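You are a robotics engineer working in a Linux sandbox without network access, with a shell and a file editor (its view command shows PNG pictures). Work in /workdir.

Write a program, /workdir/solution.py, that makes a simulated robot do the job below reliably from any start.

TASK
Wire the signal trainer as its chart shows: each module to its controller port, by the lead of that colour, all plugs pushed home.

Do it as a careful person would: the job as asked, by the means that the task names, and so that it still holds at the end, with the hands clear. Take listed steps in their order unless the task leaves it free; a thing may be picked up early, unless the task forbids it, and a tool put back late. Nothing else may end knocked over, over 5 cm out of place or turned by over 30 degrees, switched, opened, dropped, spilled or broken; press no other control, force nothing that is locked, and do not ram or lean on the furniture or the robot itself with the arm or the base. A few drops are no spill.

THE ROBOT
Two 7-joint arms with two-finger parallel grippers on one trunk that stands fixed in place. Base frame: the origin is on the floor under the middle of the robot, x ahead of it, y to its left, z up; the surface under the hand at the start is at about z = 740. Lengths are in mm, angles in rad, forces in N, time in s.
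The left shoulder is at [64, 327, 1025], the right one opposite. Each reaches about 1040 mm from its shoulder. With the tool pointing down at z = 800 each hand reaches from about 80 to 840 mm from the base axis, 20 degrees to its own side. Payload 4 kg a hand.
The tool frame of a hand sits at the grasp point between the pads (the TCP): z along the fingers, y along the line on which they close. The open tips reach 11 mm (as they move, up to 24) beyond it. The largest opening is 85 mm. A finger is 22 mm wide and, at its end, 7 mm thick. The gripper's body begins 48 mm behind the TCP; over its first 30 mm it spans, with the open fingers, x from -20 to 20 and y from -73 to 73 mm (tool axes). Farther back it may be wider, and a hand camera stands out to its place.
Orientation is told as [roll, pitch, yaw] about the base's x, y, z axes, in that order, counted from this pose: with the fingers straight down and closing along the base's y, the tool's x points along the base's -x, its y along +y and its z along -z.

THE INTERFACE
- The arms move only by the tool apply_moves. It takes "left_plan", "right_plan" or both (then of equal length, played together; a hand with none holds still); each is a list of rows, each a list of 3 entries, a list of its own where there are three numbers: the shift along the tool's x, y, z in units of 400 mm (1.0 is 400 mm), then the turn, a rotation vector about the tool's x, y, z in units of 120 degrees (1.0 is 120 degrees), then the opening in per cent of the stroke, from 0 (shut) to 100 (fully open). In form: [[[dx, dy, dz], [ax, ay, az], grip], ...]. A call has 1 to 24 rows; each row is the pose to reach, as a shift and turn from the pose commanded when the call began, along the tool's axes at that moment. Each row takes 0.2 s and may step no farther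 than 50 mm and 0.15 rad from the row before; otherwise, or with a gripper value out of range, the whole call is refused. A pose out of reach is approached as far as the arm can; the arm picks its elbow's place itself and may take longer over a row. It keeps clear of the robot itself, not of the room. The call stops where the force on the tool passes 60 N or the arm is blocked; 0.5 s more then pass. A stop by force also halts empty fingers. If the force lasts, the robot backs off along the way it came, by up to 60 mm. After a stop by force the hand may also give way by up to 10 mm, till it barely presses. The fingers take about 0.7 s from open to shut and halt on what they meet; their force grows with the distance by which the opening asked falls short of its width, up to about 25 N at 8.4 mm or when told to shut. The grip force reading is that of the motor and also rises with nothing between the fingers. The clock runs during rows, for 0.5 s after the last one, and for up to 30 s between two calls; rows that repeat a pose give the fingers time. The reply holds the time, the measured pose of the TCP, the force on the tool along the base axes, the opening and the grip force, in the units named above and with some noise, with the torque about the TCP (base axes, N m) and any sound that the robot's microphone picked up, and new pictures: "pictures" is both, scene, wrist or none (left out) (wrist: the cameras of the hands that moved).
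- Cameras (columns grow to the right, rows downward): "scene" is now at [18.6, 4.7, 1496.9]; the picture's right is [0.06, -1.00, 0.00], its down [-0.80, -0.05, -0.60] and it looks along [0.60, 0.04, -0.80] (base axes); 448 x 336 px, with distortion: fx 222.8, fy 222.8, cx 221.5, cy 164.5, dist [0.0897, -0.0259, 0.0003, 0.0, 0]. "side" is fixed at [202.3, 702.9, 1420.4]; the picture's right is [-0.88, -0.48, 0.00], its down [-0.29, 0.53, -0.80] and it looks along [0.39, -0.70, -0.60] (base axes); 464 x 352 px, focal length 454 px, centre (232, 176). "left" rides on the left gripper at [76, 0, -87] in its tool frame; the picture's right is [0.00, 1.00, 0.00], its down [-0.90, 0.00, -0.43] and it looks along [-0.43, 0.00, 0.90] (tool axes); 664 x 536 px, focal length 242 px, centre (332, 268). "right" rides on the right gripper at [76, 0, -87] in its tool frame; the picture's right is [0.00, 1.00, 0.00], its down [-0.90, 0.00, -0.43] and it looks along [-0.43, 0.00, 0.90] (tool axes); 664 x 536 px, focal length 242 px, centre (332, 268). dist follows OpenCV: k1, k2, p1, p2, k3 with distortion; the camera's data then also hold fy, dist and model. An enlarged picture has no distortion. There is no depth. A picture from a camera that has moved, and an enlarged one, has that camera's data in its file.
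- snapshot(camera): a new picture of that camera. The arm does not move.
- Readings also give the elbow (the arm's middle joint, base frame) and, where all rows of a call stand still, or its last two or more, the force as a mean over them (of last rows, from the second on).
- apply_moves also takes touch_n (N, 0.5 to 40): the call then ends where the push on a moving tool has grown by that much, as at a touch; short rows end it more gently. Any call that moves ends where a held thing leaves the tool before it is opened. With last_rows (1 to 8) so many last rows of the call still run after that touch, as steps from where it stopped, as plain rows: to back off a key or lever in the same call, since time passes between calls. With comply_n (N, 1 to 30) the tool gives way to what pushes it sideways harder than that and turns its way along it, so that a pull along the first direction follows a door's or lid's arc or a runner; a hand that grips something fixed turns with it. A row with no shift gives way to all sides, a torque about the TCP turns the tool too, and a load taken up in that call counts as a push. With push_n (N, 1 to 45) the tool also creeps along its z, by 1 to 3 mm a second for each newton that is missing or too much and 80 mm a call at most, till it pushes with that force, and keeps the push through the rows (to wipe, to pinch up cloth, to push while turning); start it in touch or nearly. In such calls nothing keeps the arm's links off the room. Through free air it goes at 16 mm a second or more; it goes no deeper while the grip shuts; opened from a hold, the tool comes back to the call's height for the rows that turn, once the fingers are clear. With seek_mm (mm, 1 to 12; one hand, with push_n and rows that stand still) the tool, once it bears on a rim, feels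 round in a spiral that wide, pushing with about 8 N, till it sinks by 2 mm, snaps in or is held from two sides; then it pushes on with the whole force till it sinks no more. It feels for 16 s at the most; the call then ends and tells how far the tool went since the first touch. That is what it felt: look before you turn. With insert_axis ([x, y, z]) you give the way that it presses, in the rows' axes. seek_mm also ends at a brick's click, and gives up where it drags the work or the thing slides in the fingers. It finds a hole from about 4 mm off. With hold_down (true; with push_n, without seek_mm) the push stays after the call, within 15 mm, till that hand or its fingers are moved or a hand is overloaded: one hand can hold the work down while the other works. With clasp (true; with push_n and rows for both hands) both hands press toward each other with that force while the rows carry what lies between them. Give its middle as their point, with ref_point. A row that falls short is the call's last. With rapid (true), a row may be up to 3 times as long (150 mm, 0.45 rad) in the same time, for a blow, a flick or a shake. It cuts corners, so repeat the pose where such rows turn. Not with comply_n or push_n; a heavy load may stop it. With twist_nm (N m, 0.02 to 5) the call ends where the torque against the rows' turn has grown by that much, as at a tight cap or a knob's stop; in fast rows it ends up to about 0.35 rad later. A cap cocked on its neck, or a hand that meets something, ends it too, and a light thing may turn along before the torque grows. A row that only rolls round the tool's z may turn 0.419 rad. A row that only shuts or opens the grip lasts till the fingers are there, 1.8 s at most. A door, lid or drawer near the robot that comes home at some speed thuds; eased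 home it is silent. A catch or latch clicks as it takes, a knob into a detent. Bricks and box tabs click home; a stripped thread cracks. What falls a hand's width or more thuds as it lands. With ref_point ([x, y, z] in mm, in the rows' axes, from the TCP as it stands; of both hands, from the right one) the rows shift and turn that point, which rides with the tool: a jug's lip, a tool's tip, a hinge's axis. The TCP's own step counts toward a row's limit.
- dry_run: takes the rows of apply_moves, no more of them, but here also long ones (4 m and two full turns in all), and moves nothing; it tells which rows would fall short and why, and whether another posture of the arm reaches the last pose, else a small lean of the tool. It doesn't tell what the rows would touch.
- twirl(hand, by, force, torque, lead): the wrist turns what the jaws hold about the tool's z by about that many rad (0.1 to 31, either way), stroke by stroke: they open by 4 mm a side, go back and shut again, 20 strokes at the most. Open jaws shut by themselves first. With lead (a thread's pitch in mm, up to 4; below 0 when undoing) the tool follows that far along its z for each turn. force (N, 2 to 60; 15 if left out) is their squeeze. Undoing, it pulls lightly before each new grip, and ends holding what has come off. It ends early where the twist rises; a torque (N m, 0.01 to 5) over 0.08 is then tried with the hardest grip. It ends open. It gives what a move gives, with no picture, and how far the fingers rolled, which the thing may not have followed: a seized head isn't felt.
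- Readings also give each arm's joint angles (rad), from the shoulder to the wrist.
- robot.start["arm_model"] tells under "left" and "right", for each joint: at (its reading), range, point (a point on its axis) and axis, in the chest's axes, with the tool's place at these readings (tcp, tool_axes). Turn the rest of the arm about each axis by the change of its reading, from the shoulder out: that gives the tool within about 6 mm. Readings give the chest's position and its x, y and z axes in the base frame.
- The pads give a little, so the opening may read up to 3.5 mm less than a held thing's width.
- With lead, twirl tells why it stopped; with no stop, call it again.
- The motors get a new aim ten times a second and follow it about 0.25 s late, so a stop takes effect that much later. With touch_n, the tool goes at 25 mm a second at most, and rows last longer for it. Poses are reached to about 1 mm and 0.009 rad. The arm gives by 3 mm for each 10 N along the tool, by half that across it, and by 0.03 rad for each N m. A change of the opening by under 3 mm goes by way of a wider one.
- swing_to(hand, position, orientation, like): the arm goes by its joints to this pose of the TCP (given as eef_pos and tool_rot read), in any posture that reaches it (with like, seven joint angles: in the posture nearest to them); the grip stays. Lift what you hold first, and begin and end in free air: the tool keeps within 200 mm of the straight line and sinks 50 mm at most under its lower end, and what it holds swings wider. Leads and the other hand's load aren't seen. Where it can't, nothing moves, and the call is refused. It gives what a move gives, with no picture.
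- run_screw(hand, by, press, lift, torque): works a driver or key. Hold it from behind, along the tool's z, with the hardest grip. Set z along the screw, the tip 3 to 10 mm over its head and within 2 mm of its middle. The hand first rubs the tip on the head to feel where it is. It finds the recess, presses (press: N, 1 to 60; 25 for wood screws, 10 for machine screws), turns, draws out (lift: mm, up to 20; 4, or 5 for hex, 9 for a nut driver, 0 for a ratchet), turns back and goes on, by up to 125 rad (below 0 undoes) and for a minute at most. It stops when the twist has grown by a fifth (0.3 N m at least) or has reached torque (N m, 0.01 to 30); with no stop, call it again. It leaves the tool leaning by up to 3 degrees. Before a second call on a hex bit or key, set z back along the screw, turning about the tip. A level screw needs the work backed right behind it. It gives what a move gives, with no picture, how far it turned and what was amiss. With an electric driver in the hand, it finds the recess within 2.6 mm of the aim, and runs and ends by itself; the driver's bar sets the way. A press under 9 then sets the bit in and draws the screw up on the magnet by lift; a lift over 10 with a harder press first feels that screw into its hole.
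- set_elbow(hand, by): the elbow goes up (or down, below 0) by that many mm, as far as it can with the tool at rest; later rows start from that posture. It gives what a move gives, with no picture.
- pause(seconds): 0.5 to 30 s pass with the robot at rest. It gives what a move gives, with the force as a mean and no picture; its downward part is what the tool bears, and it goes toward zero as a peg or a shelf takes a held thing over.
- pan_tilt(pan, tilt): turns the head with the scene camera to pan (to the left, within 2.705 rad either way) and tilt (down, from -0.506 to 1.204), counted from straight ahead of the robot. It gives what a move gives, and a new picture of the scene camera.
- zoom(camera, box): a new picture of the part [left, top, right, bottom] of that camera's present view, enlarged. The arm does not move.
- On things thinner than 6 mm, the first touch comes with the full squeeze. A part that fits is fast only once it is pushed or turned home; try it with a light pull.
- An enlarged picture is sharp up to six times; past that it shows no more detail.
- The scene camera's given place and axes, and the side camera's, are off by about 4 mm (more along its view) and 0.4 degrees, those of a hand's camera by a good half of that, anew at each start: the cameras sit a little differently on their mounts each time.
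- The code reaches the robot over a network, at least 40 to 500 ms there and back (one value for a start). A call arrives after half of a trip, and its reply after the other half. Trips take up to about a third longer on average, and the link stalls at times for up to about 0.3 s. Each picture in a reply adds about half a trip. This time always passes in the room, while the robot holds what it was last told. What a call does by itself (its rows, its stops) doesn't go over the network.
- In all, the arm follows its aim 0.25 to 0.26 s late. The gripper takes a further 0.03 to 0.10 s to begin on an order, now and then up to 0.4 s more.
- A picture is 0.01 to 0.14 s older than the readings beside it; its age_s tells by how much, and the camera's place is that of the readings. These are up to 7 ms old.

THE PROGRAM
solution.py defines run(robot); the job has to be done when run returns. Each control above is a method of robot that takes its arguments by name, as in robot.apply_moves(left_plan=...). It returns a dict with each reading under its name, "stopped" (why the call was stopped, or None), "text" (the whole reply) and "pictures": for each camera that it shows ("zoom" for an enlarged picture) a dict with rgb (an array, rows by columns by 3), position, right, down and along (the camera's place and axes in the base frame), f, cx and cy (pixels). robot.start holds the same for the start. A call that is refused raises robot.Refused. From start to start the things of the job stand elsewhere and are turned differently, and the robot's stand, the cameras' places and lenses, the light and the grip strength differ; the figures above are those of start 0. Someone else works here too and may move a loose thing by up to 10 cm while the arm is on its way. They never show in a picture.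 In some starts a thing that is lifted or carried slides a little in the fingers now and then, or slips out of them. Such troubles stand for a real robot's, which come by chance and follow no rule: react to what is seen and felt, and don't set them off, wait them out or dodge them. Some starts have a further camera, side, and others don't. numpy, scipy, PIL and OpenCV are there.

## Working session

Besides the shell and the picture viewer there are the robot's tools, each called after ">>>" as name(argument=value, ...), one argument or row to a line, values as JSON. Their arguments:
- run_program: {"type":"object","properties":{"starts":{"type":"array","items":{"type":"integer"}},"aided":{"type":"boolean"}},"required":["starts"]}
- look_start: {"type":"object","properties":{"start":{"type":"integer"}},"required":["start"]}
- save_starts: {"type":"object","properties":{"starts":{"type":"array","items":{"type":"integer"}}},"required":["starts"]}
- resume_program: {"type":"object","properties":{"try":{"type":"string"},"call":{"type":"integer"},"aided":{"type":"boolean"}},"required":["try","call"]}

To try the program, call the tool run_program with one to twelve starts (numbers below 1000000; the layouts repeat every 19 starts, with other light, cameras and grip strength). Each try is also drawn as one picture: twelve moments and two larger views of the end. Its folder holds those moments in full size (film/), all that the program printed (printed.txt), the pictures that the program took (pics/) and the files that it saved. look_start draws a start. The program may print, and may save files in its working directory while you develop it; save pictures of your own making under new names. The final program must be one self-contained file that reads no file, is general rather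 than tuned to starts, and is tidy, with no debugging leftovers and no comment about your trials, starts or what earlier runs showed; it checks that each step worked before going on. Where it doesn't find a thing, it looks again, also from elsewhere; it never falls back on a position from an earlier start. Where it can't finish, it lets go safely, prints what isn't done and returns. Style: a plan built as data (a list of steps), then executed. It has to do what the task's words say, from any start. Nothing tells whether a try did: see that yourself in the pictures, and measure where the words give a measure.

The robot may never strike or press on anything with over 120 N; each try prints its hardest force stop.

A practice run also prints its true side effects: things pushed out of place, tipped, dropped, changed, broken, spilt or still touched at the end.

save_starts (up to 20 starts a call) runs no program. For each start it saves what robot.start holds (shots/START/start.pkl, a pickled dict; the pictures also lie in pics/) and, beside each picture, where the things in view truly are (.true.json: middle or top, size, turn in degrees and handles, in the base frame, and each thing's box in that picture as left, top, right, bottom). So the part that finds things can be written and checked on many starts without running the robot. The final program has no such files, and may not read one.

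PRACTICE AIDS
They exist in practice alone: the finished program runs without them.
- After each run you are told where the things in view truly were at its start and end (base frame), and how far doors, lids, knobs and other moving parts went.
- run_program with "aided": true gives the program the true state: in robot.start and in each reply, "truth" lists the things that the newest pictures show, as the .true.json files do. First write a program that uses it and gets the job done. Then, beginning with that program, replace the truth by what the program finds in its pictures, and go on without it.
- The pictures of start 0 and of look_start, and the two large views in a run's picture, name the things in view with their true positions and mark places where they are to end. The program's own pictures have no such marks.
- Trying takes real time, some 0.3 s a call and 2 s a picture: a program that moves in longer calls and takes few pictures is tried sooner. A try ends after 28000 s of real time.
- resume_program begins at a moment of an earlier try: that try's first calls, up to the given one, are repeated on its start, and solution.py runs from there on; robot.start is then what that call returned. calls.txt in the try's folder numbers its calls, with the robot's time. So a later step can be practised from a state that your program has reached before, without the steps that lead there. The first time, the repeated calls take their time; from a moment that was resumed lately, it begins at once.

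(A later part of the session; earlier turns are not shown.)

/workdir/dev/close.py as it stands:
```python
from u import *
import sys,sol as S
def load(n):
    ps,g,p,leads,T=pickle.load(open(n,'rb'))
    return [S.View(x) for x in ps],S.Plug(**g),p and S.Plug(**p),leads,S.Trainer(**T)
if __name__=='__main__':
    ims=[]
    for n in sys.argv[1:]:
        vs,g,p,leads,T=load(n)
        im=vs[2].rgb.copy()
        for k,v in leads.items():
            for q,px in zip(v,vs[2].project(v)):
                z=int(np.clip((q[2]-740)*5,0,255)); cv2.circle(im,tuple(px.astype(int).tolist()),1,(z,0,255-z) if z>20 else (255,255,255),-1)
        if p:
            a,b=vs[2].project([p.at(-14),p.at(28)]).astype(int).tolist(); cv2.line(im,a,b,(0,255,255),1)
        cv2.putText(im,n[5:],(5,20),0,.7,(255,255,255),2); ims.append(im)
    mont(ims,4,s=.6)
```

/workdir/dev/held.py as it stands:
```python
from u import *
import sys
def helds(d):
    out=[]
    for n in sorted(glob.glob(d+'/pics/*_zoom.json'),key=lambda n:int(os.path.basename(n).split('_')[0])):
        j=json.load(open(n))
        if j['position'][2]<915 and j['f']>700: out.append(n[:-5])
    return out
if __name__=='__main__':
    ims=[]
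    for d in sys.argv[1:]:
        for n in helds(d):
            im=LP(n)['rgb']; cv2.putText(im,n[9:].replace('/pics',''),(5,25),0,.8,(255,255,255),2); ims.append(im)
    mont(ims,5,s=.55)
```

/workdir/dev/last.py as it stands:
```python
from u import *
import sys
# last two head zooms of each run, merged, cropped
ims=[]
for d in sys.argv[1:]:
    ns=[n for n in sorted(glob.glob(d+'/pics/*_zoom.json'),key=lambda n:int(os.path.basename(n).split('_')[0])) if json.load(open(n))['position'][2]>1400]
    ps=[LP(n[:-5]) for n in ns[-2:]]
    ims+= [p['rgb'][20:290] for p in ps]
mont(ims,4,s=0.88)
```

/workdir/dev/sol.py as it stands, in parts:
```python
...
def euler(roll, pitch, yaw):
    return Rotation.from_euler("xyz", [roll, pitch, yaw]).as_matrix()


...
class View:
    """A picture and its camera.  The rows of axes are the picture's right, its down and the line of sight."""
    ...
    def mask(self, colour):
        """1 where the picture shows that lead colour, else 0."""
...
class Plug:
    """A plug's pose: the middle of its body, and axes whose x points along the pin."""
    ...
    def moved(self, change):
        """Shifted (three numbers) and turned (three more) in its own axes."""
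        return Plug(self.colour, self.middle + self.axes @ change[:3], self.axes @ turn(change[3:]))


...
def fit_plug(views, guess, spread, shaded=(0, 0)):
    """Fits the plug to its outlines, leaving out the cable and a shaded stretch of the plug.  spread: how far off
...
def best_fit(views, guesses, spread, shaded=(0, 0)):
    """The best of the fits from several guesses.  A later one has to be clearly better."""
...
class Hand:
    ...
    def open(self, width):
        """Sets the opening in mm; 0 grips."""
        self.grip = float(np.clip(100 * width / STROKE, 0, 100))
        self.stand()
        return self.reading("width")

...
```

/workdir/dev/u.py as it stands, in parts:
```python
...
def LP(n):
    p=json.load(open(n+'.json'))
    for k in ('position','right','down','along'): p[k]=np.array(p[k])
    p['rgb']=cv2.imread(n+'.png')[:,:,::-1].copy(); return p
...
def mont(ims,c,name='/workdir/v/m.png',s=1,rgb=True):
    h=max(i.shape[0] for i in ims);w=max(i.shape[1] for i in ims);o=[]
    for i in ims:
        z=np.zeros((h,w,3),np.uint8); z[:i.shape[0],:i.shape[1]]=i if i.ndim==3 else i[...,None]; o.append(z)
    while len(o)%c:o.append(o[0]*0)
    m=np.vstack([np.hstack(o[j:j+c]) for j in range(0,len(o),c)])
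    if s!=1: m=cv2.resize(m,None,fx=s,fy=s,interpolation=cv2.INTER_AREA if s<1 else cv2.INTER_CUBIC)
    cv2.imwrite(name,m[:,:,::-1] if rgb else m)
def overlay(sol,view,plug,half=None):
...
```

View /workdir/v/m.png

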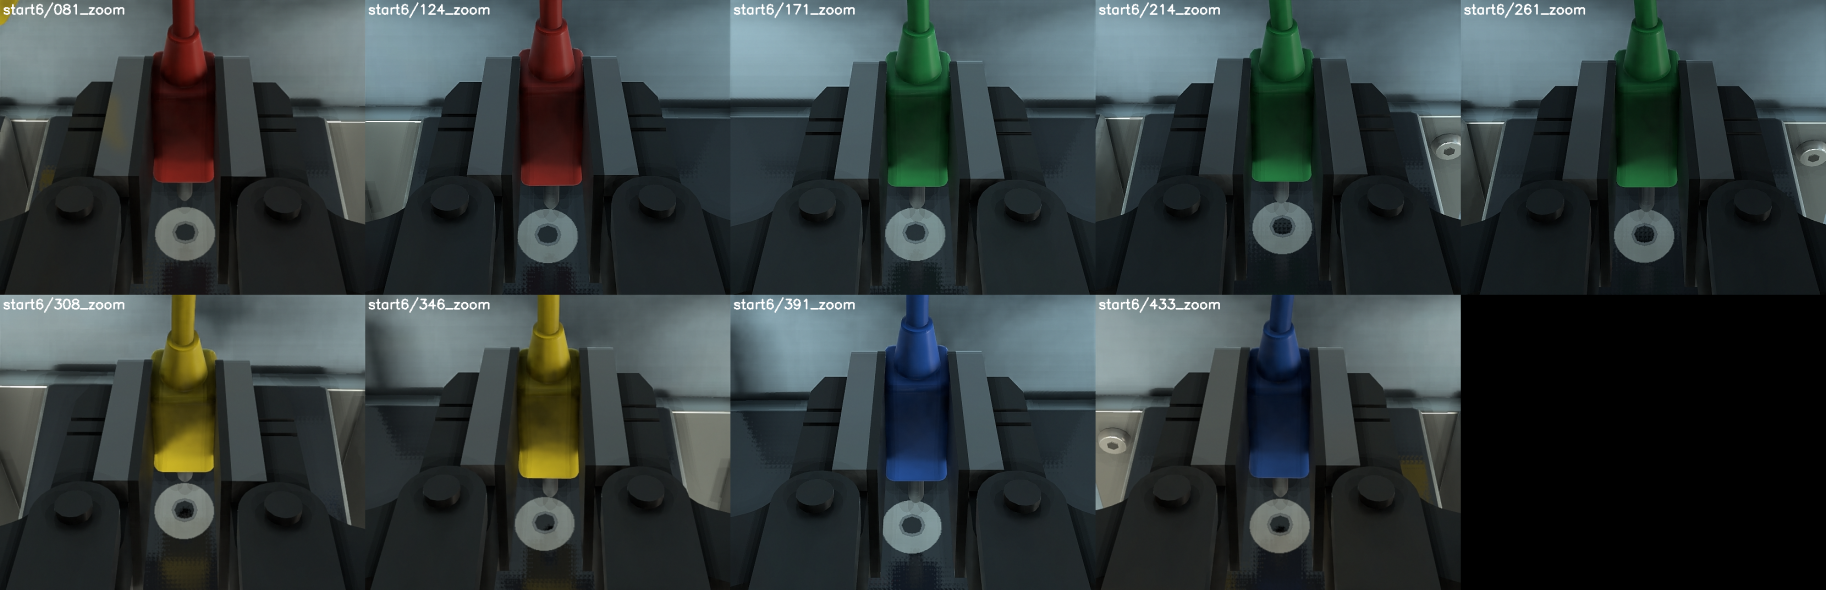

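```bash
cd /workdir && sed -n 1,75p src/b_view.py; cat > dev/t11.py <<'E'
from u import *
import sol as S,sys,re
from held import helds
S.DEBUG=lambda *a:None
def arrs(l): return [np.array(a.split(),float) for a in re.findall(r'\[([-0-9.e ]+)\]',l)]
def cases(dirs):
    for d in dirs:
        L=[l for l in open(d+'/log.txt') if not l.startswith('    ###')]
        idx=[i for i,l in enumerate(L) if l.startswith('  # held')]
        ns=helds(d)
        if len(ns)!=len(idx): print('skip',d,len(ns),len(idx)); continue
        for n,i in zip(ns,idx):
            fit=[arrs(x) for x in L[:i] if '# fit' in x][-1]
            e,g=arrs(L[i+1])[:2]; tilt=float(L[i+1].split('tilt')[1].split()[0])
            col=[x for x in L[:i] if 'target' in x][-1].split("'")[1]
            v=S.View(LP(n)); v.least_chroma=.05
            ref=S.Plug(col,fit[0],S.euler(*np.radians(fit[1])))
            p,_=S.fit_plug([v],ref,[4,4,4,.01,.003,.01],shaded=(-12,15))
            off=p.middle-ref.middle
            yield n,v,S.Plug(col,fit[0]-e+g+off,np.eye(3)),p,fit[0]-e+off,tilt-90
if __name__=='__main__':
    ims=[]
    for n,v,g,p,t,tp in cases(['runs/010_start6']):
        if any(k in n for k in ('171','214','261','081')):
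            ims.append(overlay(S,v,p)[0:400,150:520])
    mont(ims,4,s=1.3)
E
./py dev/t11.py
```

```text
# ---------------------------------------------------------------- pictures

class View:
    """A picture and its camera.  The rows of axes are the picture's right, its down and the line of sight."""

    def __init__(self, picture, mount=np.zeros(6)):
        self.rgb = picture["rgb"]
        self.f = picture["f"]
        self.middle = np.array([picture["cx"], picture["cy"]]) - 0.5
        self.given = (np.array(picture["position"], float),
                      np.array([picture["right"], picture["down"], picture["along"]], float))
        self.remount(mount)
        self.masks = {}
        self.least_chroma = 0.09

    def remount(self, mount):
        """Corrects the camera's given place by a shift and a turn in its own axes."""
        position, axes = self.given
        self.position = position + mount[:3] @ axes
        self.axes = turn(mount[3:]) @ axes

    def depth(self, points):
        return (np.asarray(points) - self.position) @ self.axes[2]

    def project(self, points):
        local = (np.asarray(points) - self.position) @ self.axes.T
        return self.middle + self.f * local[..., :2] / np.maximum(local[..., 2:], 1.0)

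    def shows(self, points, margin=0):
        pixels = self.project(points)
        return ((pixels >= margin) & (pixels <= np.array(self.rgb.shape[1::-1]) - 1 - margin)).all(-1)

    def sample(self, image, points):
        """The image's values at a grid of points in space."""
        pixels = self.project(points).astype(np.float32)
        return cv2.remap(image, pixels[..., 0], pixels[..., 1], cv2.INTER_LINEAR)

    def grey(self):
        return cv2.cvtColor(self.rgb, cv2.COLOR_RGB2GRAY).astype(np.float32)

    def mask(self, colour):
        """1 where the picture shows that lead colour, else 0."""
        if not self.masks:
            smooth = cv2.GaussianBlur(self.rgb.astype(np.float32) / 255, (0, 0), 0.7)
            hue, saturation, value = cv2.split(cv2.cvtColor(smooth, cv2.COLOR_RGB2HSV))
            for name, (low, high, least) in COLOURS.items():
                vivid = (saturation > least) & (saturation * value > self.least_chroma)
                self.masks[name] = (vivid & ((hue - low) % 360 < high - low)).astype(np.float32)
        return self.masks[colour]


def grid(middle, across, down, half_width, half_height, step):
    """Points on a plane, laid out as a picture whose right is across."""
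    columns = np.arange(-half_width, half_width + step / 2, step)[None, :, None]
    rows = np.arange(-half_height, half_height + step / 2, step)[:, None, None]
    return np.asarray(middle) + columns * np.asarray(across) + rows * np.asarray(down)


def ring_match(image, step, squash=1.0, extent=1.5 * RING_RADIUS):
    """How well each pixel of a flattened picture passes for the middle of a socket's ring, out to the extent."""
    reach = int(extent / step)
    y, x = np.mgrid[-reach:reach + 1, -reach:reach + 1] * step
    radius = np.hypot(x, y / squash)
    ring = cv2.GaussianBlur(((radius < RING_RADIUS) & (radius > HOLE_RADIUS)).astype(np.float32), (0, 0), 0.8 / step)
    padded = cv2.copyMakeBorder(image, *[reach] * 4, cv2.BORDER_REPLICATE)
    contrast = cv2.matchTemplate(padded, (ring - ring.mean()) / (ring.var() * ring.size), cv2.TM_CCORR)
    return cv2.matchTemplate(padded, ring, cv2.TM_CCOEFF_NORMED) * (contrast > 20)


def word_picture(word):
    """The word in bold capitals, bright on dark, 40 pixels high."""
    parts = []
    for letter in word:
        width = {" ": 8, "I": 9, "M": 41, "O": 40, "A": 40, "V": 38, "L": 30, "E": 32, "P": 32}.get(letter, 35)
        glyph = np.zeros((140, 140), np.uint8)
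```

View /workdir/v/m.png

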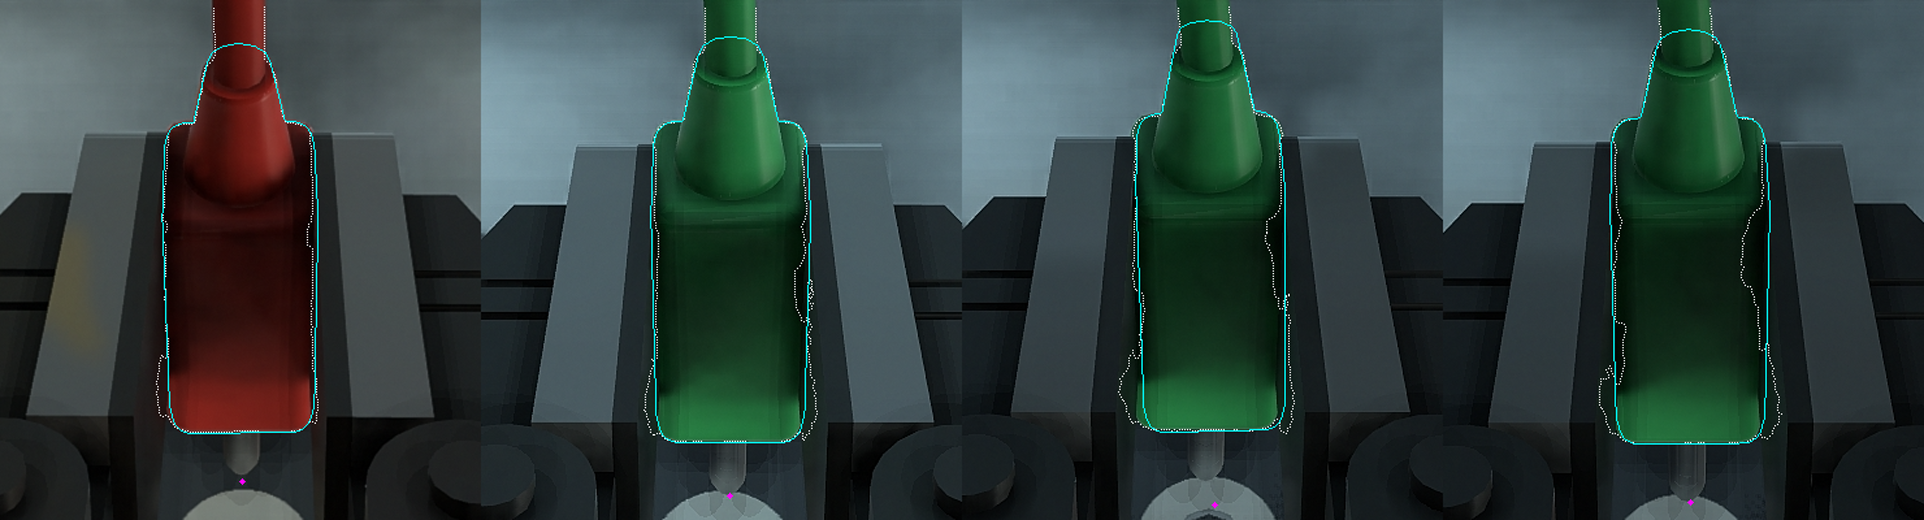

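```bash
cd /workdir && cat > dev/t12.py <<'E'
from t11 import *
from multiprocessing import Pool
np.set_printoptions(suppress=True,precision=2,linewidth=200)
if not os.path.exists('dev/held.pkl'):
    C=list(cases(sorted(glob.glob('runs/010_*'))))
    pickle.dump(C,open('dev/held.pkl','wb'))
C=pickle.load(open('dev/held.pkl','rb'))
def one(a):
    i,(rel,win,ps,sh)=a
    n,v,g,p,t,tp=C[i]
    v.masks={}; v.least_chroma=.05; m=v.mask(g.colour)
    sm=cv2.GaussianBlur(v.rgb.astype(np.float32)/255,(0,0),.7); ch=sm.max(2)-sm.min(2)
    v.masks[g.colour]=m*(ch>rel*cv2.dilate(ch*m,np.ones((win,win))))
    gs=[g.moved(np.array([s,0,0,r,0,0])) for s in (0,-6,6) for r in (0,.5,-.5)]
    q,share=S.best_fit([v],gs,[3,1,1,.1,ps,.01],shaded=sh)
    e=q.middle-t; dp=np.degrees(q.pitch)-tp
    return (*e,dp,e[2]+28*np.radians(dp),share,tp,np.degrees(q.pitch))
if __name__=='__main__':
    print(len(C),os.cpu_count())
    with Pool() as P:
        for o in [(0,5,.03,(-12,15)),(.35,21,.03,(-12,15)),(.35,31,.03,(-12,15)),(.45,21,.03,(-12,15)),(.35,21,.015,(-12,15)),(.35,21,.03,(-12,11))]:
            A=np.array(P.map(one,[(i,o) for i in range(len(C))]))
            print(o,'mean',A.mean(0)[:6],'std',A.std(0)[:5],'max',np.abs(A).max(0)[3:5],'minshare',A[:,5].min().round(2),'slope',np.polyfit(A[:,6],A[:,7],1)[0].round(2),flush=True)
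E
time ./py dev/t12.py
```

```text
101 2
(0, 5, 0.03, (-12, 15)) mean [0.23 0.29 0.01 2.36 1.17 0.98] std [1.02 0.84 0.98 1.21 1.05] max [5.26 5.32] minshare 0.74 slope 0.73
(0.35, 21, 0.03, (-12, 15)) mean [ 0.31  0.24 -0.11  2.5   1.11  0.98] std [1.04 0.84 0.96 1.43 1.1 ] max [6.96 4.97] minshare 0.73 slope 0.71
(0.35, 31, 0.03, (-12, 15)) mean [ 0.32  0.24 -0.12  2.58  1.14  0.95] std [1.   0.84 0.94 1.9  1.2 ] max [13.59  6.53] minshare 0.73 slope 0.63
(0.45, 21, 0.03, (-12, 15)) mean [ 0.36  0.22 -0.19  2.72  1.14  0.97] std [1.11 0.84 0.99 1.6  1.24] max [9.1  6.05] minshare 0.73 slope 0.65
(0.35, 21, 0.015, (-12, 15)) mean [-0.21  0.23  0.46  1.71  1.3   0.98] std [2.97 0.83 3.49 1.25 3.46] max [ 6.24 34.21] minshare 0.78 slope 0.56
(0.35, 21, 0.03, (-12, 11)) mean [ 0.21  0.23 -0.    2.1   1.02  0.97] std [1.03 0.83 1.   1.23 0.98] max [4.27 4.7 ] minshare 0.76 slope 0.61
real	4m24.889s
user	7m14.826s
sys	0m8.342s
```

```bash
cd /workdir && cat > dev/land.py <<'E'
import re,sys,numpy as np
OFF={'VALVE':-270,'LAMP':-180,'OUT B':-84,'OUT A':-32,'IN B':32,'IN A':84,'SENSOR':180,'BUTTON':270}
def arrs(l): return [np.array(a.split(),float) for a in re.findall(r'\[([-0-9.e ]+)\]',l)]
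for d in sys.argv[1:]:
    L=[l for l in open(d+'/log.txt') if not l.startswith('    ###')]
    for i,l in enumerate(L):
        if l.startswith('  # landing'):
            t=[x for x in L[:i] if 'target' in x][-1].split("'"); c,s,m=t[1],t[3],t[5]
            sv=[x for x in L[i:] if '# survey' in x][0]; sv=eval(sv[sv.index('{'):sv.index('}')+1])
            a=arrs(l)[0]; sg=np.sign(a[1]-OFF[s])
            nxt=[x for x in L[i+1:] if 'set aside' in x or 'target' in x or 'TROUBLE' in x][:1]
            for p in sv.get(c,[]): print(d[9:],c,s,'aim',a[0].round(),(a[1]-OFF[s]).round(),'got',p[0],p[1]-OFF[s],'d',p[0]-round(a[0]),round(sg*(p[1]-a[1])),'yaw',int(sg*p[2]),'' if 'target' in nxt[0] else nxt[0][:14])
E
./py dev/land.py runs/010_* | sort -k4,4 | awk '{print}' ; grep -c "set aside" runs/010_*/log.txt; grep -h "# plan" runs/010_*/log.txt | head -3
```

```text
start10 blue OUT A aim 130.0 -200.0 got 99 -148 d -31 -52 yaw 54   # set aside 
start11 blue OUT A aim 190.0 -160.0 got 150 -160 d -40 0 yaw 60 
start12 blue OUT A aim 130.0 -200.0 got 112 -192 d -18 -8 yaw 54 
start12 yellow IN A aim 190.0 80.0 got 152 58 d -38 -22 yaw 126 
start13 blue OUT A aim 130.0 -200.0 got 12 3 d -118 -203 yaw -6   # set aside 
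start15 blue OUT A aim 130.0 -160.0 got 102 -118 d -28 -42 yaw 42   # TROUBLE no
start15 yellow IN A aim 190.0 80.0 got 145 105 d -45 25 yaw 48 
start2 blue OUT A aim 130.0 -80.0 got 87 -88 d -43 8 yaw 12   # set aside 
start2 yellow IN A aim 130.0 160.0 got 130 124 d 0 -36 yaw 54   # set aside 
start3 blue OUT A aim 160.0 -230.0 got 127 -216 d -33 -14 yaw 66 
start3 yellow IN A aim 190.0 80.0 got 100 49 d -90 -31 yaw 102   # set aside 
start6 blue OUT A aim 220.0 -160.0 got 174 -162 d -46 2 yaw 72 
start7 yellow IN A aim 190.0 80.0 got 150 102 d -40 22 yaw 48 
start8 blue OUT A aim 130.0 -160.0 got 101 -112 d -29 -48 yaw 12 
start9 blue OUT A aim 220.0 -160.0 got 178 -163 d -42 3 yaw 72 
start13 green IN B aim 220.0 80.0 got 167 53 d -53 -27 yaw 138 
start15 red OUT B aim 130.0 -160.0 got 125 -146 d -5 -14 yaw 54 
start2 green IN B aim 130.0 200.0 got 113 190 d -17 -10 yaw 54 
start4 green IN B aim 130.0 200.0 got 152 180 d 22 -20 yaw 66 
start8 green IN B aim 130.0 80.0 got 100 60 d -30 -20 yaw 96 
start10 yellow SENSOR aim 190.0 -80.0 got 174 -131 d -16 51 yaw 66 
start11 yellow SENSOR aim 190.0 -80.0 got 175 -127 d -15 47 yaw 66 
start13 yellow SENSOR aim 130.0 -80.0 got 125 -87 d -5 7 yaw 120 
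start2 red LAMP aim 190.0 80.0 got 170 101 d -20 21 yaw 66 
start3 red LAMP aim 160.0 120.0 got 136 85 d -24 -35 yaw 108 
start3 yellow SENSOR aim 190.0 -80.0 got 158 -54 d -32 -26 yaw 132 
start4 blue VALVE aim 130.0 200.0 got 122 211 d -8 11 yaw 60   # set aside 
start4 yellow SENSOR aim 160.0 -80.0 got 140 -81 d -20 1 yaw 114 
start6 yellow SENSOR aim 190.0 -80.0 got 166 -126 d -24 46 yaw 60 
start7 blue VALVE aim 220.0 200.0 got 193 223 d -27 23 yaw 90 
start8 yellow SENSOR aim 160.0 -80.0 got 149 -121 d -11 41 yaw 54 
start9 yellow SENSOR aim 160.0 -120.0 got 129 -157 d -31 37 yaw 48 
runs/010_start10/log.txt:2
runs/010_start11/log.txt:0
runs/010_start12/log.txt:0
runs/010_start13/log.txt:4
runs/010_start15/log.txt:2
runs/010_start2/log.txt:3
runs/010_start3/log.txt:1
runs/010_start4/log.txt:3
runs/010_start6/log.txt:0
runs/010_start7/log.txt:0
runs/010_start8/log.txt:0
runs/010_start9/log.txt:0
  # plan [('red', np.False_, np.float64(18.919508260548838)), ('green', np.False_, np.float64(90.50383874668734)), ('yellow', np.False_, np.float64(383.0238998317502)), ('blue', np.False_, np.float64(438.018829287676))]
  # plan [('red', np.False_, np.float64(3.9831439959209547)), ('green', np.False_, np.float64(110.72893392508952)), ('yellow', np.False_, np.float64(366.3754134579713)), ('blue', np.False_, np.float64(395.953253160224))]
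  # plan [('red', np.False_, np.float64(10.676404816406858)), ('green', np.False_, np.float64(87.18505610360705)), ('yellow', np.False_, np.float64(370.8581734507969)), ('blue', np.False_, np.float64(437.7048013338567))]
```

```bash
cd /workdir && ./py dev/close.py runs/010_start15/close{04,09,11,15}.pkl runs/010_start4/close{04,05,11,12}.pkl; cp v/m.png v/m1.png; ./py dev/last.py runs/010_*
```

```text
(no output)
```

View /workdir/v/m1.png

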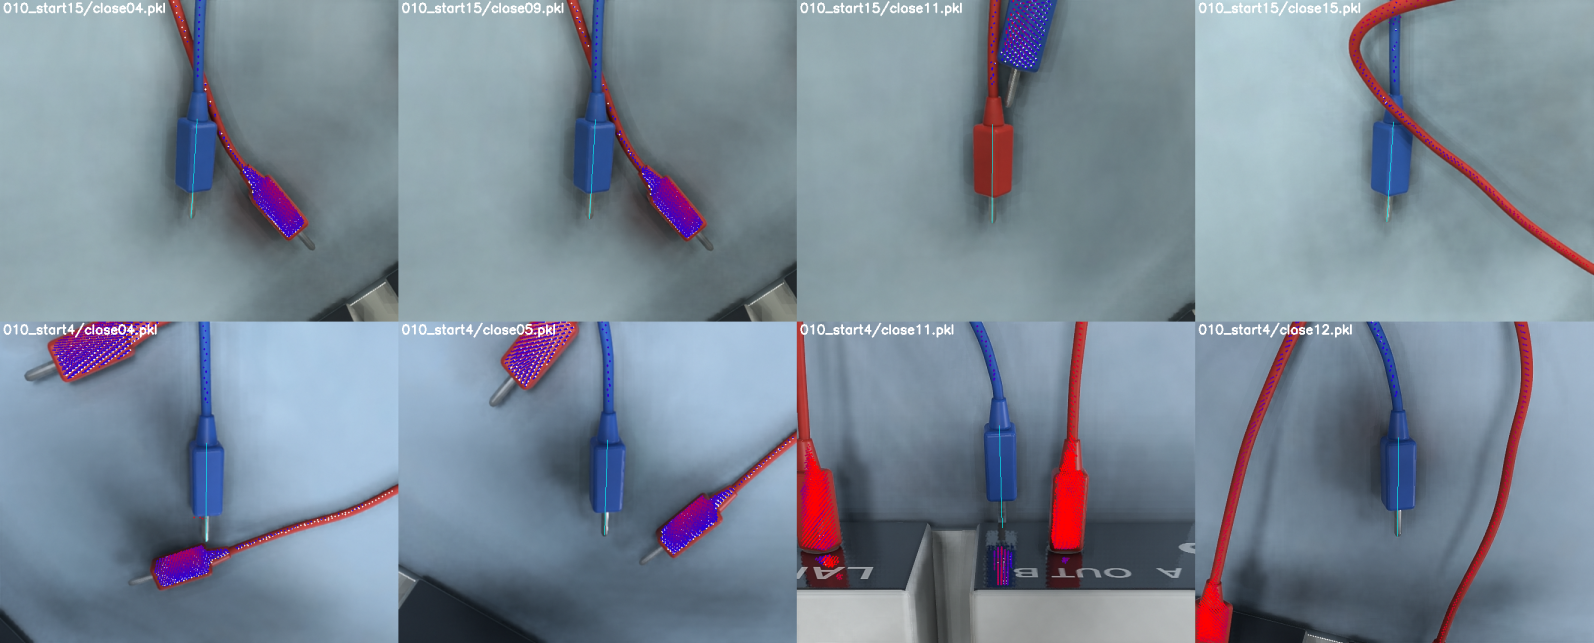

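View /workdir/v/m.png

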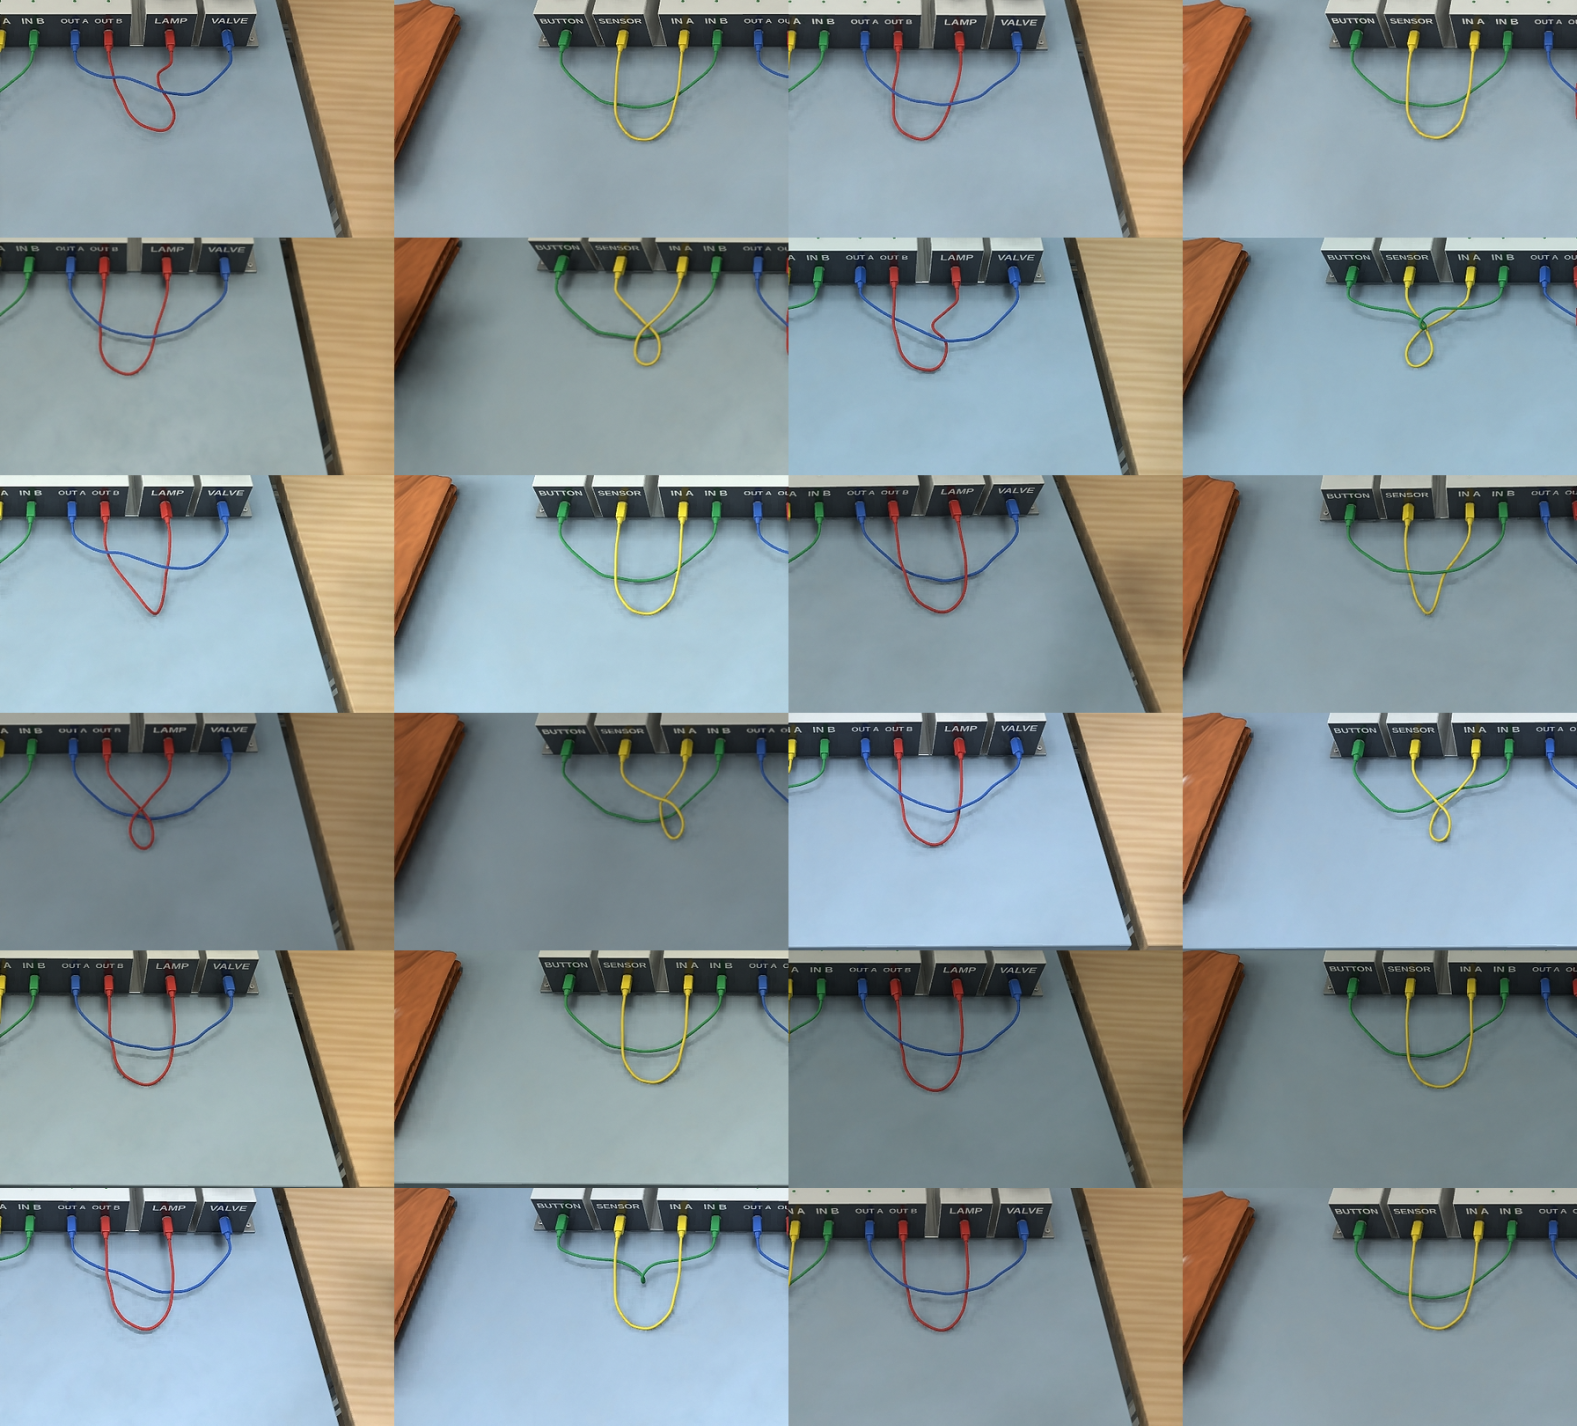

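```bash
cd /workdir && cat > dev/sv.py <<'E'
from u import *
import sys,re,sol as S
from close import load
S.DEBUG=lambda *a:None
def surveys(d):
    """yields (log line, views, trainer) for each head survey"""
    ns=[n[:-5] for n in sorted(glob.glob(d+'/pics/*_zoom.json'),key=lambda n:int(os.path.basename(n).split('_')[0])) if json.load(open(n))['position'][2]>1400]
    L=[l for l in open(d+'/log.txt') if '# survey' in l]
    T=load(d+'/close01.pkl')[4]
    ns=ns[-2*len(L):]
    for i,l in enumerate(L): yield l,ns[2*i:2*i+2],T
if __name__=='__main__':
    ims=[]
    for l,ns,T in surveys(sys.argv[1]):
        if re.search(sys.argv[2],l):
            print(l,ns); ims+=[LP(n)['rgb'] for n in ns]
    mont(ims[:4],2,s=2)
E
./py dev/sv.py runs/010_start13 "12, -29|100, -176"
```

```text
  # survey {'green': [(121, -78, 0), (125, 13, 6)], 'blue': [(12, -29, 6)]} seated 5
 ['runs/010_start13/pics/417_zoom', 'runs/010_start13/pics/418_zoom']
  # survey {'green': [(120, -78, 0), (125, 13, 6)], 'blue': [(100, -176, -66)]} seated 5
 ['runs/010_start13/pics/443_zoom', 'runs/010_start13/pics/444_zoom']
```

View /workdir/v/m.png

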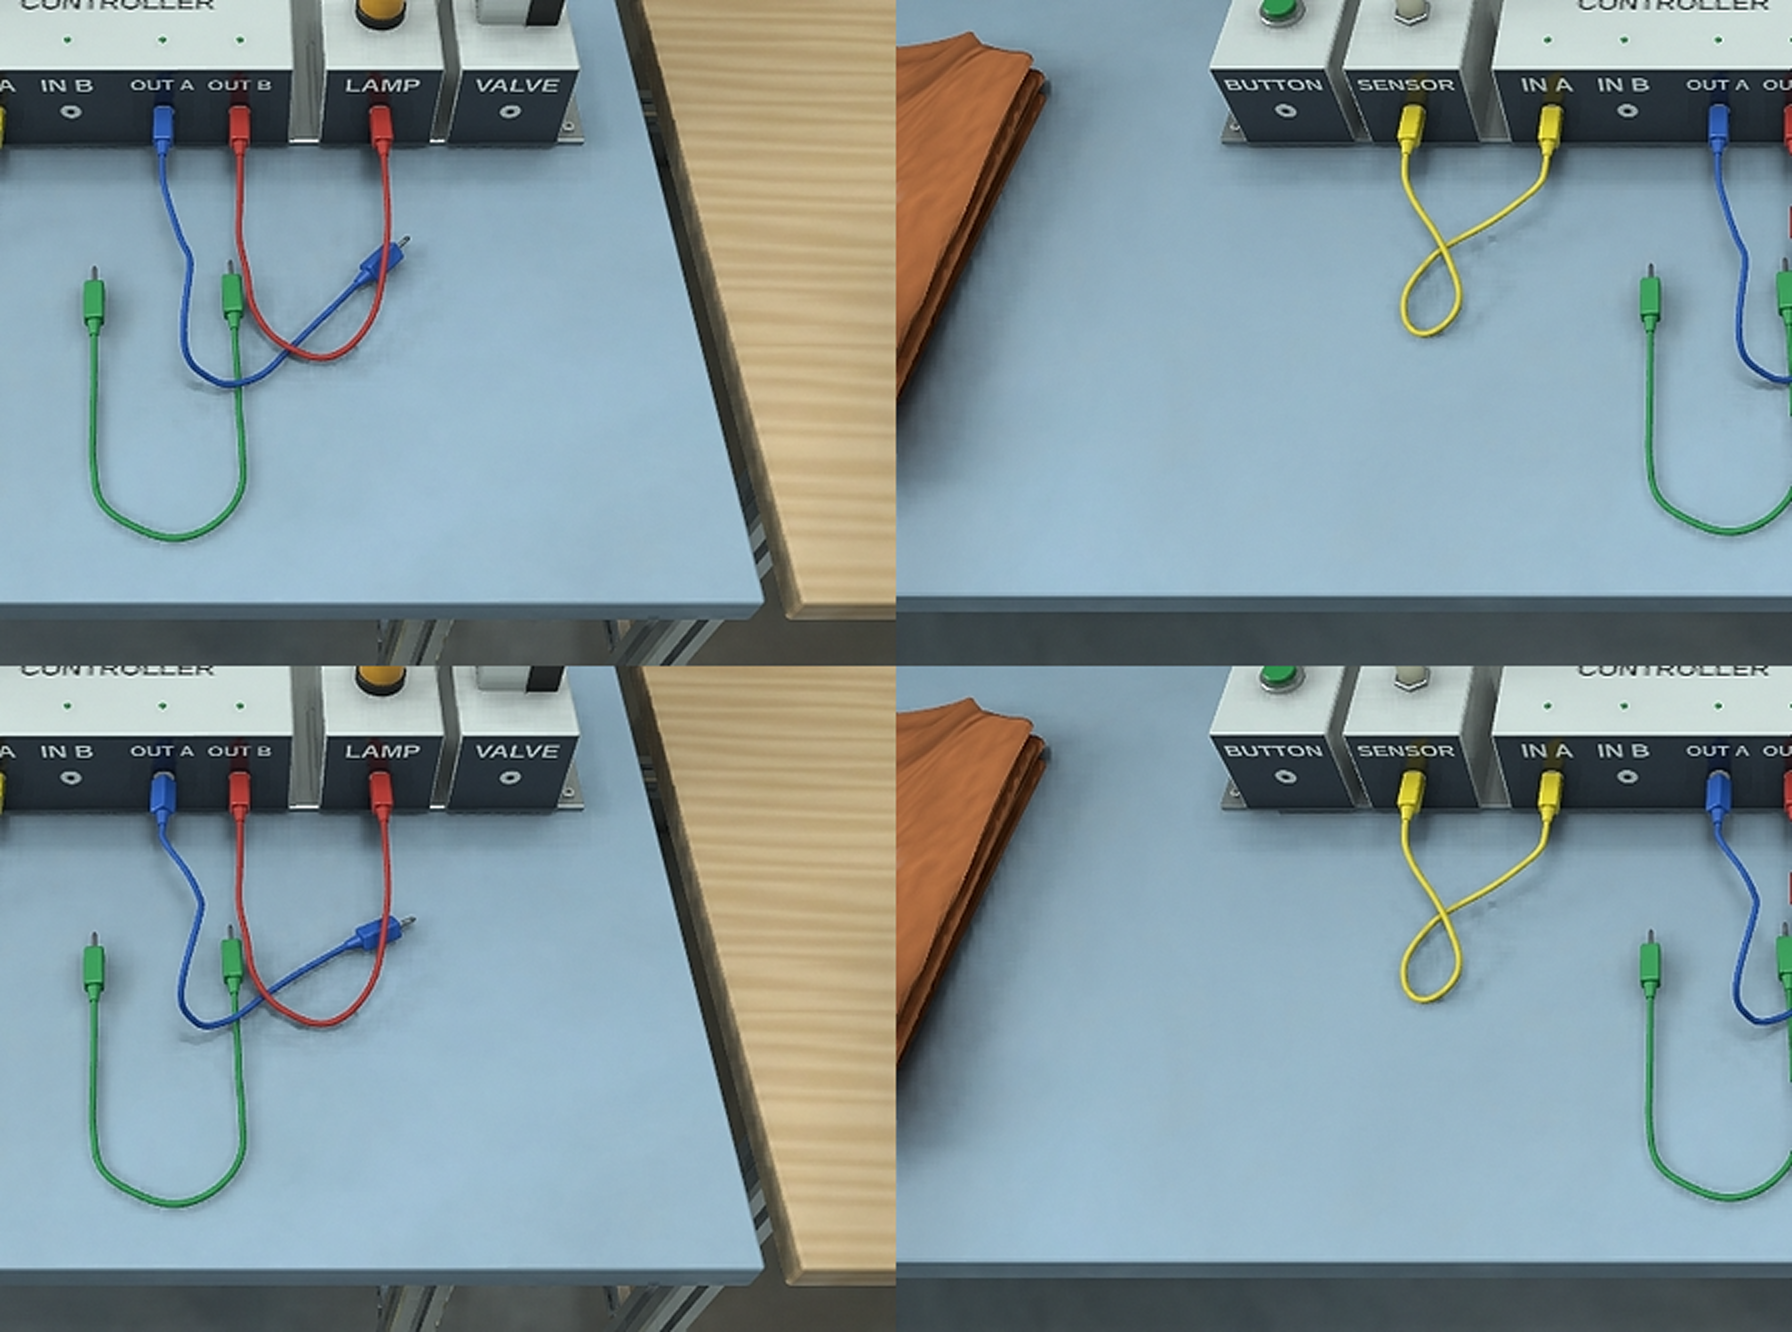

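```bash
cd /workdir && cat dev/ed.py && sed -n 75,266p src/b_view.py
```

```text
def sub(path, old, new):
    s=open(path).read()
    assert s.count(old)==1,(path,old,s.count(old))
    open(path,'w').write(s.replace(old,new))
a,b,c,d,e,f=['/workdir/src/'+n for n in ('a_head.py','b_view.py','c_plug.py','d_hand.py','e_cell.py','f_plan.py')]
        glyph = np.zeros((140, 140), np.uint8)
        cv2.putText(glyph, letter, (20, 110), cv2.FONT_HERSHEY_SIMPLEX, 3.5, 255, 16)
        if letter != " ":
            x, y, w, h = cv2.boundingRect(glyph)
            glyph = glyph[y:y + h, x:x + w]
        gap = 2 if letter in "ALTV" else 4
        parts.append(np.pad(cv2.resize(glyph, (width, 40), interpolation=cv2.INTER_AREA), ((0, 0), (gap, gap))))
    return np.hstack(parts).astype(np.float32)


def read_words(patches, words):
    """Gives each patch (bright letters 11 to 24 pixels high) one of the words, or None where that is in doubt."""
    scores = np.zeros((len(patches), len(words)))
    for j, word in enumerate(words):
        picture = np.pad(word_picture(word), ((7, 7), (12, 12)))
        for height, stretch in itertools.product(np.geomspace(11, 24, 10), np.geomspace(0.74, 1.12, 12)):
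            template = cv2.resize(picture, None, fx=height * stretch / 40, fy=height / 40, interpolation=cv2.INTER_AREA)
            template = cv2.GaussianBlur(template, (0, 0), 1.0)
            for i, patch in enumerate(patches):
                if (np.array(template.shape) <= patch.shape).all():
                    scores[i, j] = max(scores[i, j], cv2.matchTemplate(patch, template, cv2.TM_CCOEFF_NORMED).max())
    rows, columns = linear_sum_assignment(scores, maximize=True)
    chosen = scores[:, columns]
    gain = np.diag(chosen)[:, None] + np.diag(chosen) - chosen - chosen.T + np.eye(len(rows))
    DEBUG("read", np.round(np.diag(chosen), 2), round(gain.min(), 3))
    if np.diag(chosen).min() < 0.5 or gain.min() < 0.03:
        return None
    return [words[j] for j in columns]


def read_chart(view):
    """The chart's rows as (module, colour, port), or None."""
    bars = {}
    for colour in COLOURS:
        count, labels = cv2.connectedComponents(view.mask(colour).astype(np.uint8))
        for label in range(1, count):
            pixels = np.argwhere(labels == label)[:, ::-1].astype(float)
            if np.ptp(pixels[:, 0]) < 40:
                continue
            along = np.linalg.svd(pixels - pixels.mean(0), full_matrices=False)[2][0]
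            along *= np.sign(along[0])
            offsets = (pixels - pixels.mean(0)) @ np.array([along, [-along[1], along[0]]]).T
            if along[0] > 0.85 and np.ptp(offsets[:, 1]) < 0.12 * np.ptp(offsets[:, 0]):
                ends = pixels.mean(0) + np.outer([offsets[:, 0].min(), offsets[:, 0].max()], along)
                bars.setdefault(colour, []).append(ends)
    if len(bars) < len(COLOURS):
        return None
    ends = np.array(min(itertools.product(*bars.values()), key=lambda four: np.ptp(four, axis=0).sum()))
    order = np.argsort(ends[:, 0, 1])
    ink, columns = -view.grey(), []
    for side, words in enumerate((MODULES, PORTS)):
        down = (ends[order[-1], side] - ends[order[0], side]) / 3
        patches = []
        for bar in ends:
            along = bar[1] - bar[0]
            middle = bar[side] + along * (0.33 if side else -0.33)
            pixels = grid(middle, along / 170, down / 50, 64, 22, 1).astype(np.float32)
            patches.append(cv2.remap(ink, pixels[..., 0], pixels[..., 1], cv2.INTER_CUBIC, None, cv2.BORDER_REPLICATE))
        columns.append(read_words(patches, words))
    if None in columns:
        return None
    return [(columns[0][i], list(bars)[i], columns[1][i]) for i in order]


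# ---------------------------------------------------------------- the trainer

@dataclass
class Trainer:
    """The row of sockets: its middle, the way in which plugs go in, and each socket's offset to the left."""
    middle: np.ndarray
    yaw: float
    offsets: np.ndarray
    labels: list = None

    @property
    def inward(self):
        return heading(self.yaw)

    @property
    def left(self):
        return heading(self.yaw + np.pi / 2)

    @property
    def table(self):
        return self.middle[2] - SOCKET_HEIGHT

    def at(self, before, left, height=SOCKET_HEIGHT):
        """The point so far before the front, left of the middle and over the table."""
        return self.middle - before * self.inward + left * self.left + (height - SOCKET_HEIGHT) * UP

    def local(self, points):
        """The reverse of at."""
        return (np.asarray(points) - self.middle) @ np.array([-self.inward, self.left, UP]).T + SOCKET_HEIGHT * UP

    def offset(self, label):
        return self.offsets[self.labels.index(label)]

    def socket(self, label):
        return self.at(0, self.offset(label))

    def clearance(self, points):
        """The least distance of the points from the boxes, the parts on top of them and the chart."""
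        local = self.local(points)
        local[:, 1] = np.abs(local[:, 1])
        width = np.abs(self.offsets).max()
        blocks = ((0, width + 45, 88), (-24, width + 35, 158), (-115, 240, 430))
        return min(np.max([local[:, 0] - front, local[:, 1] - half, local[:, 2] - top], axis=0).min()
                   for front, half, top in blocks)


def find_trainer(views):
    """Finds the row of socket rings in pictures from the head, or gives None."""
    points = grid([600, 0, TABLE_Z + SOCKET_HEIGHT], [0, -1, 0], [-1, 0, 0], 700, 330, 1.0)
    score = np.max([ring_match(view.sample(view.grey(), points), 1.0, 0.75) * view.shows(points, 6)
                    for view in views], axis=0)
    peaks = (score > 0.6) & (score == ndimage.maximum_filter(score, 25))
    rings, scores = points[peaks], score[peaks]
    wanted, best = len(MODULES + PORTS), (0, None)
    for a, b in itertools.combinations(rings, 2):
        near = np.flatnonzero((np.abs(np.cross(rings - a, unit(b - a))[:, 2]) < 2.5)
                              & (np.linalg.norm(rings - a, axis=1) < 700))
        near = near[np.argsort(-scores[near])[:wanted]]
        if len(near) == wanted and scores[near].sum() > best[0]:
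            best = (scores[near].sum(), rings[near])
    DEBUG("rings", len(rings), round(best[0] / wanted, 2))
    if best[0] < 0.72 * wanted:
        return None
    middle = best[1].mean(0)
    left = np.linalg.svd(best[1] - middle)[2][0]
    left *= np.sign(left[1])
    return Trainer(middle, bearing(left) - np.pi / 2, np.sort((best[1] - middle) @ left))


def read_labels(trainer, views):
    """The words over the sockets, or None."""
    patches = []
    for offset in trainer.offsets:
        half = min(42, 0.56 * np.sort(np.abs(trainer.offsets - offset))[1])
        points = grid(trainer.at(0, offset, SOCKET_HEIGHT + 28), -trainer.left, -UP, half, 13, 0.7)
        view = max(views, key=lambda v: v.shows(points).mean())
        patches.append(view.sample(view.grey(), points))
    return read_words(patches, MODULES + PORTS)


def find_ring(view, trainer, guess, reach, extent=1.5 * RING_RADIUS):
    """The middle of the socket ring near the guess, on the trainer's front, or None."""
    step = 0.4
    points = grid(guess, -trainer.left, -UP, reach + 12, reach + 12, step)
    if not view.shows(guess, 8):
        return None
    score = ring_match(view.sample(view.grey(), points), step, extent=extent)
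    score[np.linalg.norm(points - guess, axis=2) > reach] = 0
    if extent < 6: DEBUG("ring score", score.max())
    if score.max() < 0.8:
        return None
    weight = np.maximum(score - 0.9 * score.max(), 0)
    return np.tensordot(weight, points, 2) / weight.sum()


def calibrate(trainer, views):
    """Fits the row of sockets and each hand camera's mount to the rings that views (lists by hand) show."""
    sightings = []
    for h, hand in enumerate(SIDES):
        for view in views[hand]:
            for i, offset in enumerate(trainer.offsets):
                ring = find_ring(view, trainer, trainer.at(0, offset), 20)
                if ring is not None:
                    sightings.append((h, view, i, view.project(ring), view.depth(ring) / view.f))
    if any(len({id(s[1]) for s in sightings if s[0] == h}) < 2 for h in range(2)):
        return None
    start = np.concatenate([np.zeros(12), trainer.middle, [trainer.yaw], trainer.offsets])
    spread = np.array(([2.0] * 3 + [0.004] * 3) * 2 + [10, 10, 5, 0.02] + [1.5] * len(trainer.offsets))

    def unpack(x):
        x = start + x * spread
        return Trainer(x[12:15], x[15], x[16:], trainer.labels), dict(zip(SIDES, x[:12].reshape(2, 6)))

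    def misses(x):
        row, mounts = unpack(x)
        for hand in SIDES:
            for view in views[hand]:
                view.remount(mounts[hand])
        return np.array([(view.project(row.at(0, row.offsets[i])) - pixel) * size
                         for _, view, i, pixel, size in sightings])

    fit = least_squares(lambda x: np.concatenate([misses(x).ravel() / 0.2, x]), np.zeros(len(start)),
                        loss="soft_l1", f_scale=2.0)
    error = np.median(np.linalg.norm(misses(fit.x), axis=1))
    DEBUG("calibrated", len(sightings), round(error, 2), unpack(fit.x))
    return unpack(fit.x) if error < 0.8 else None
```

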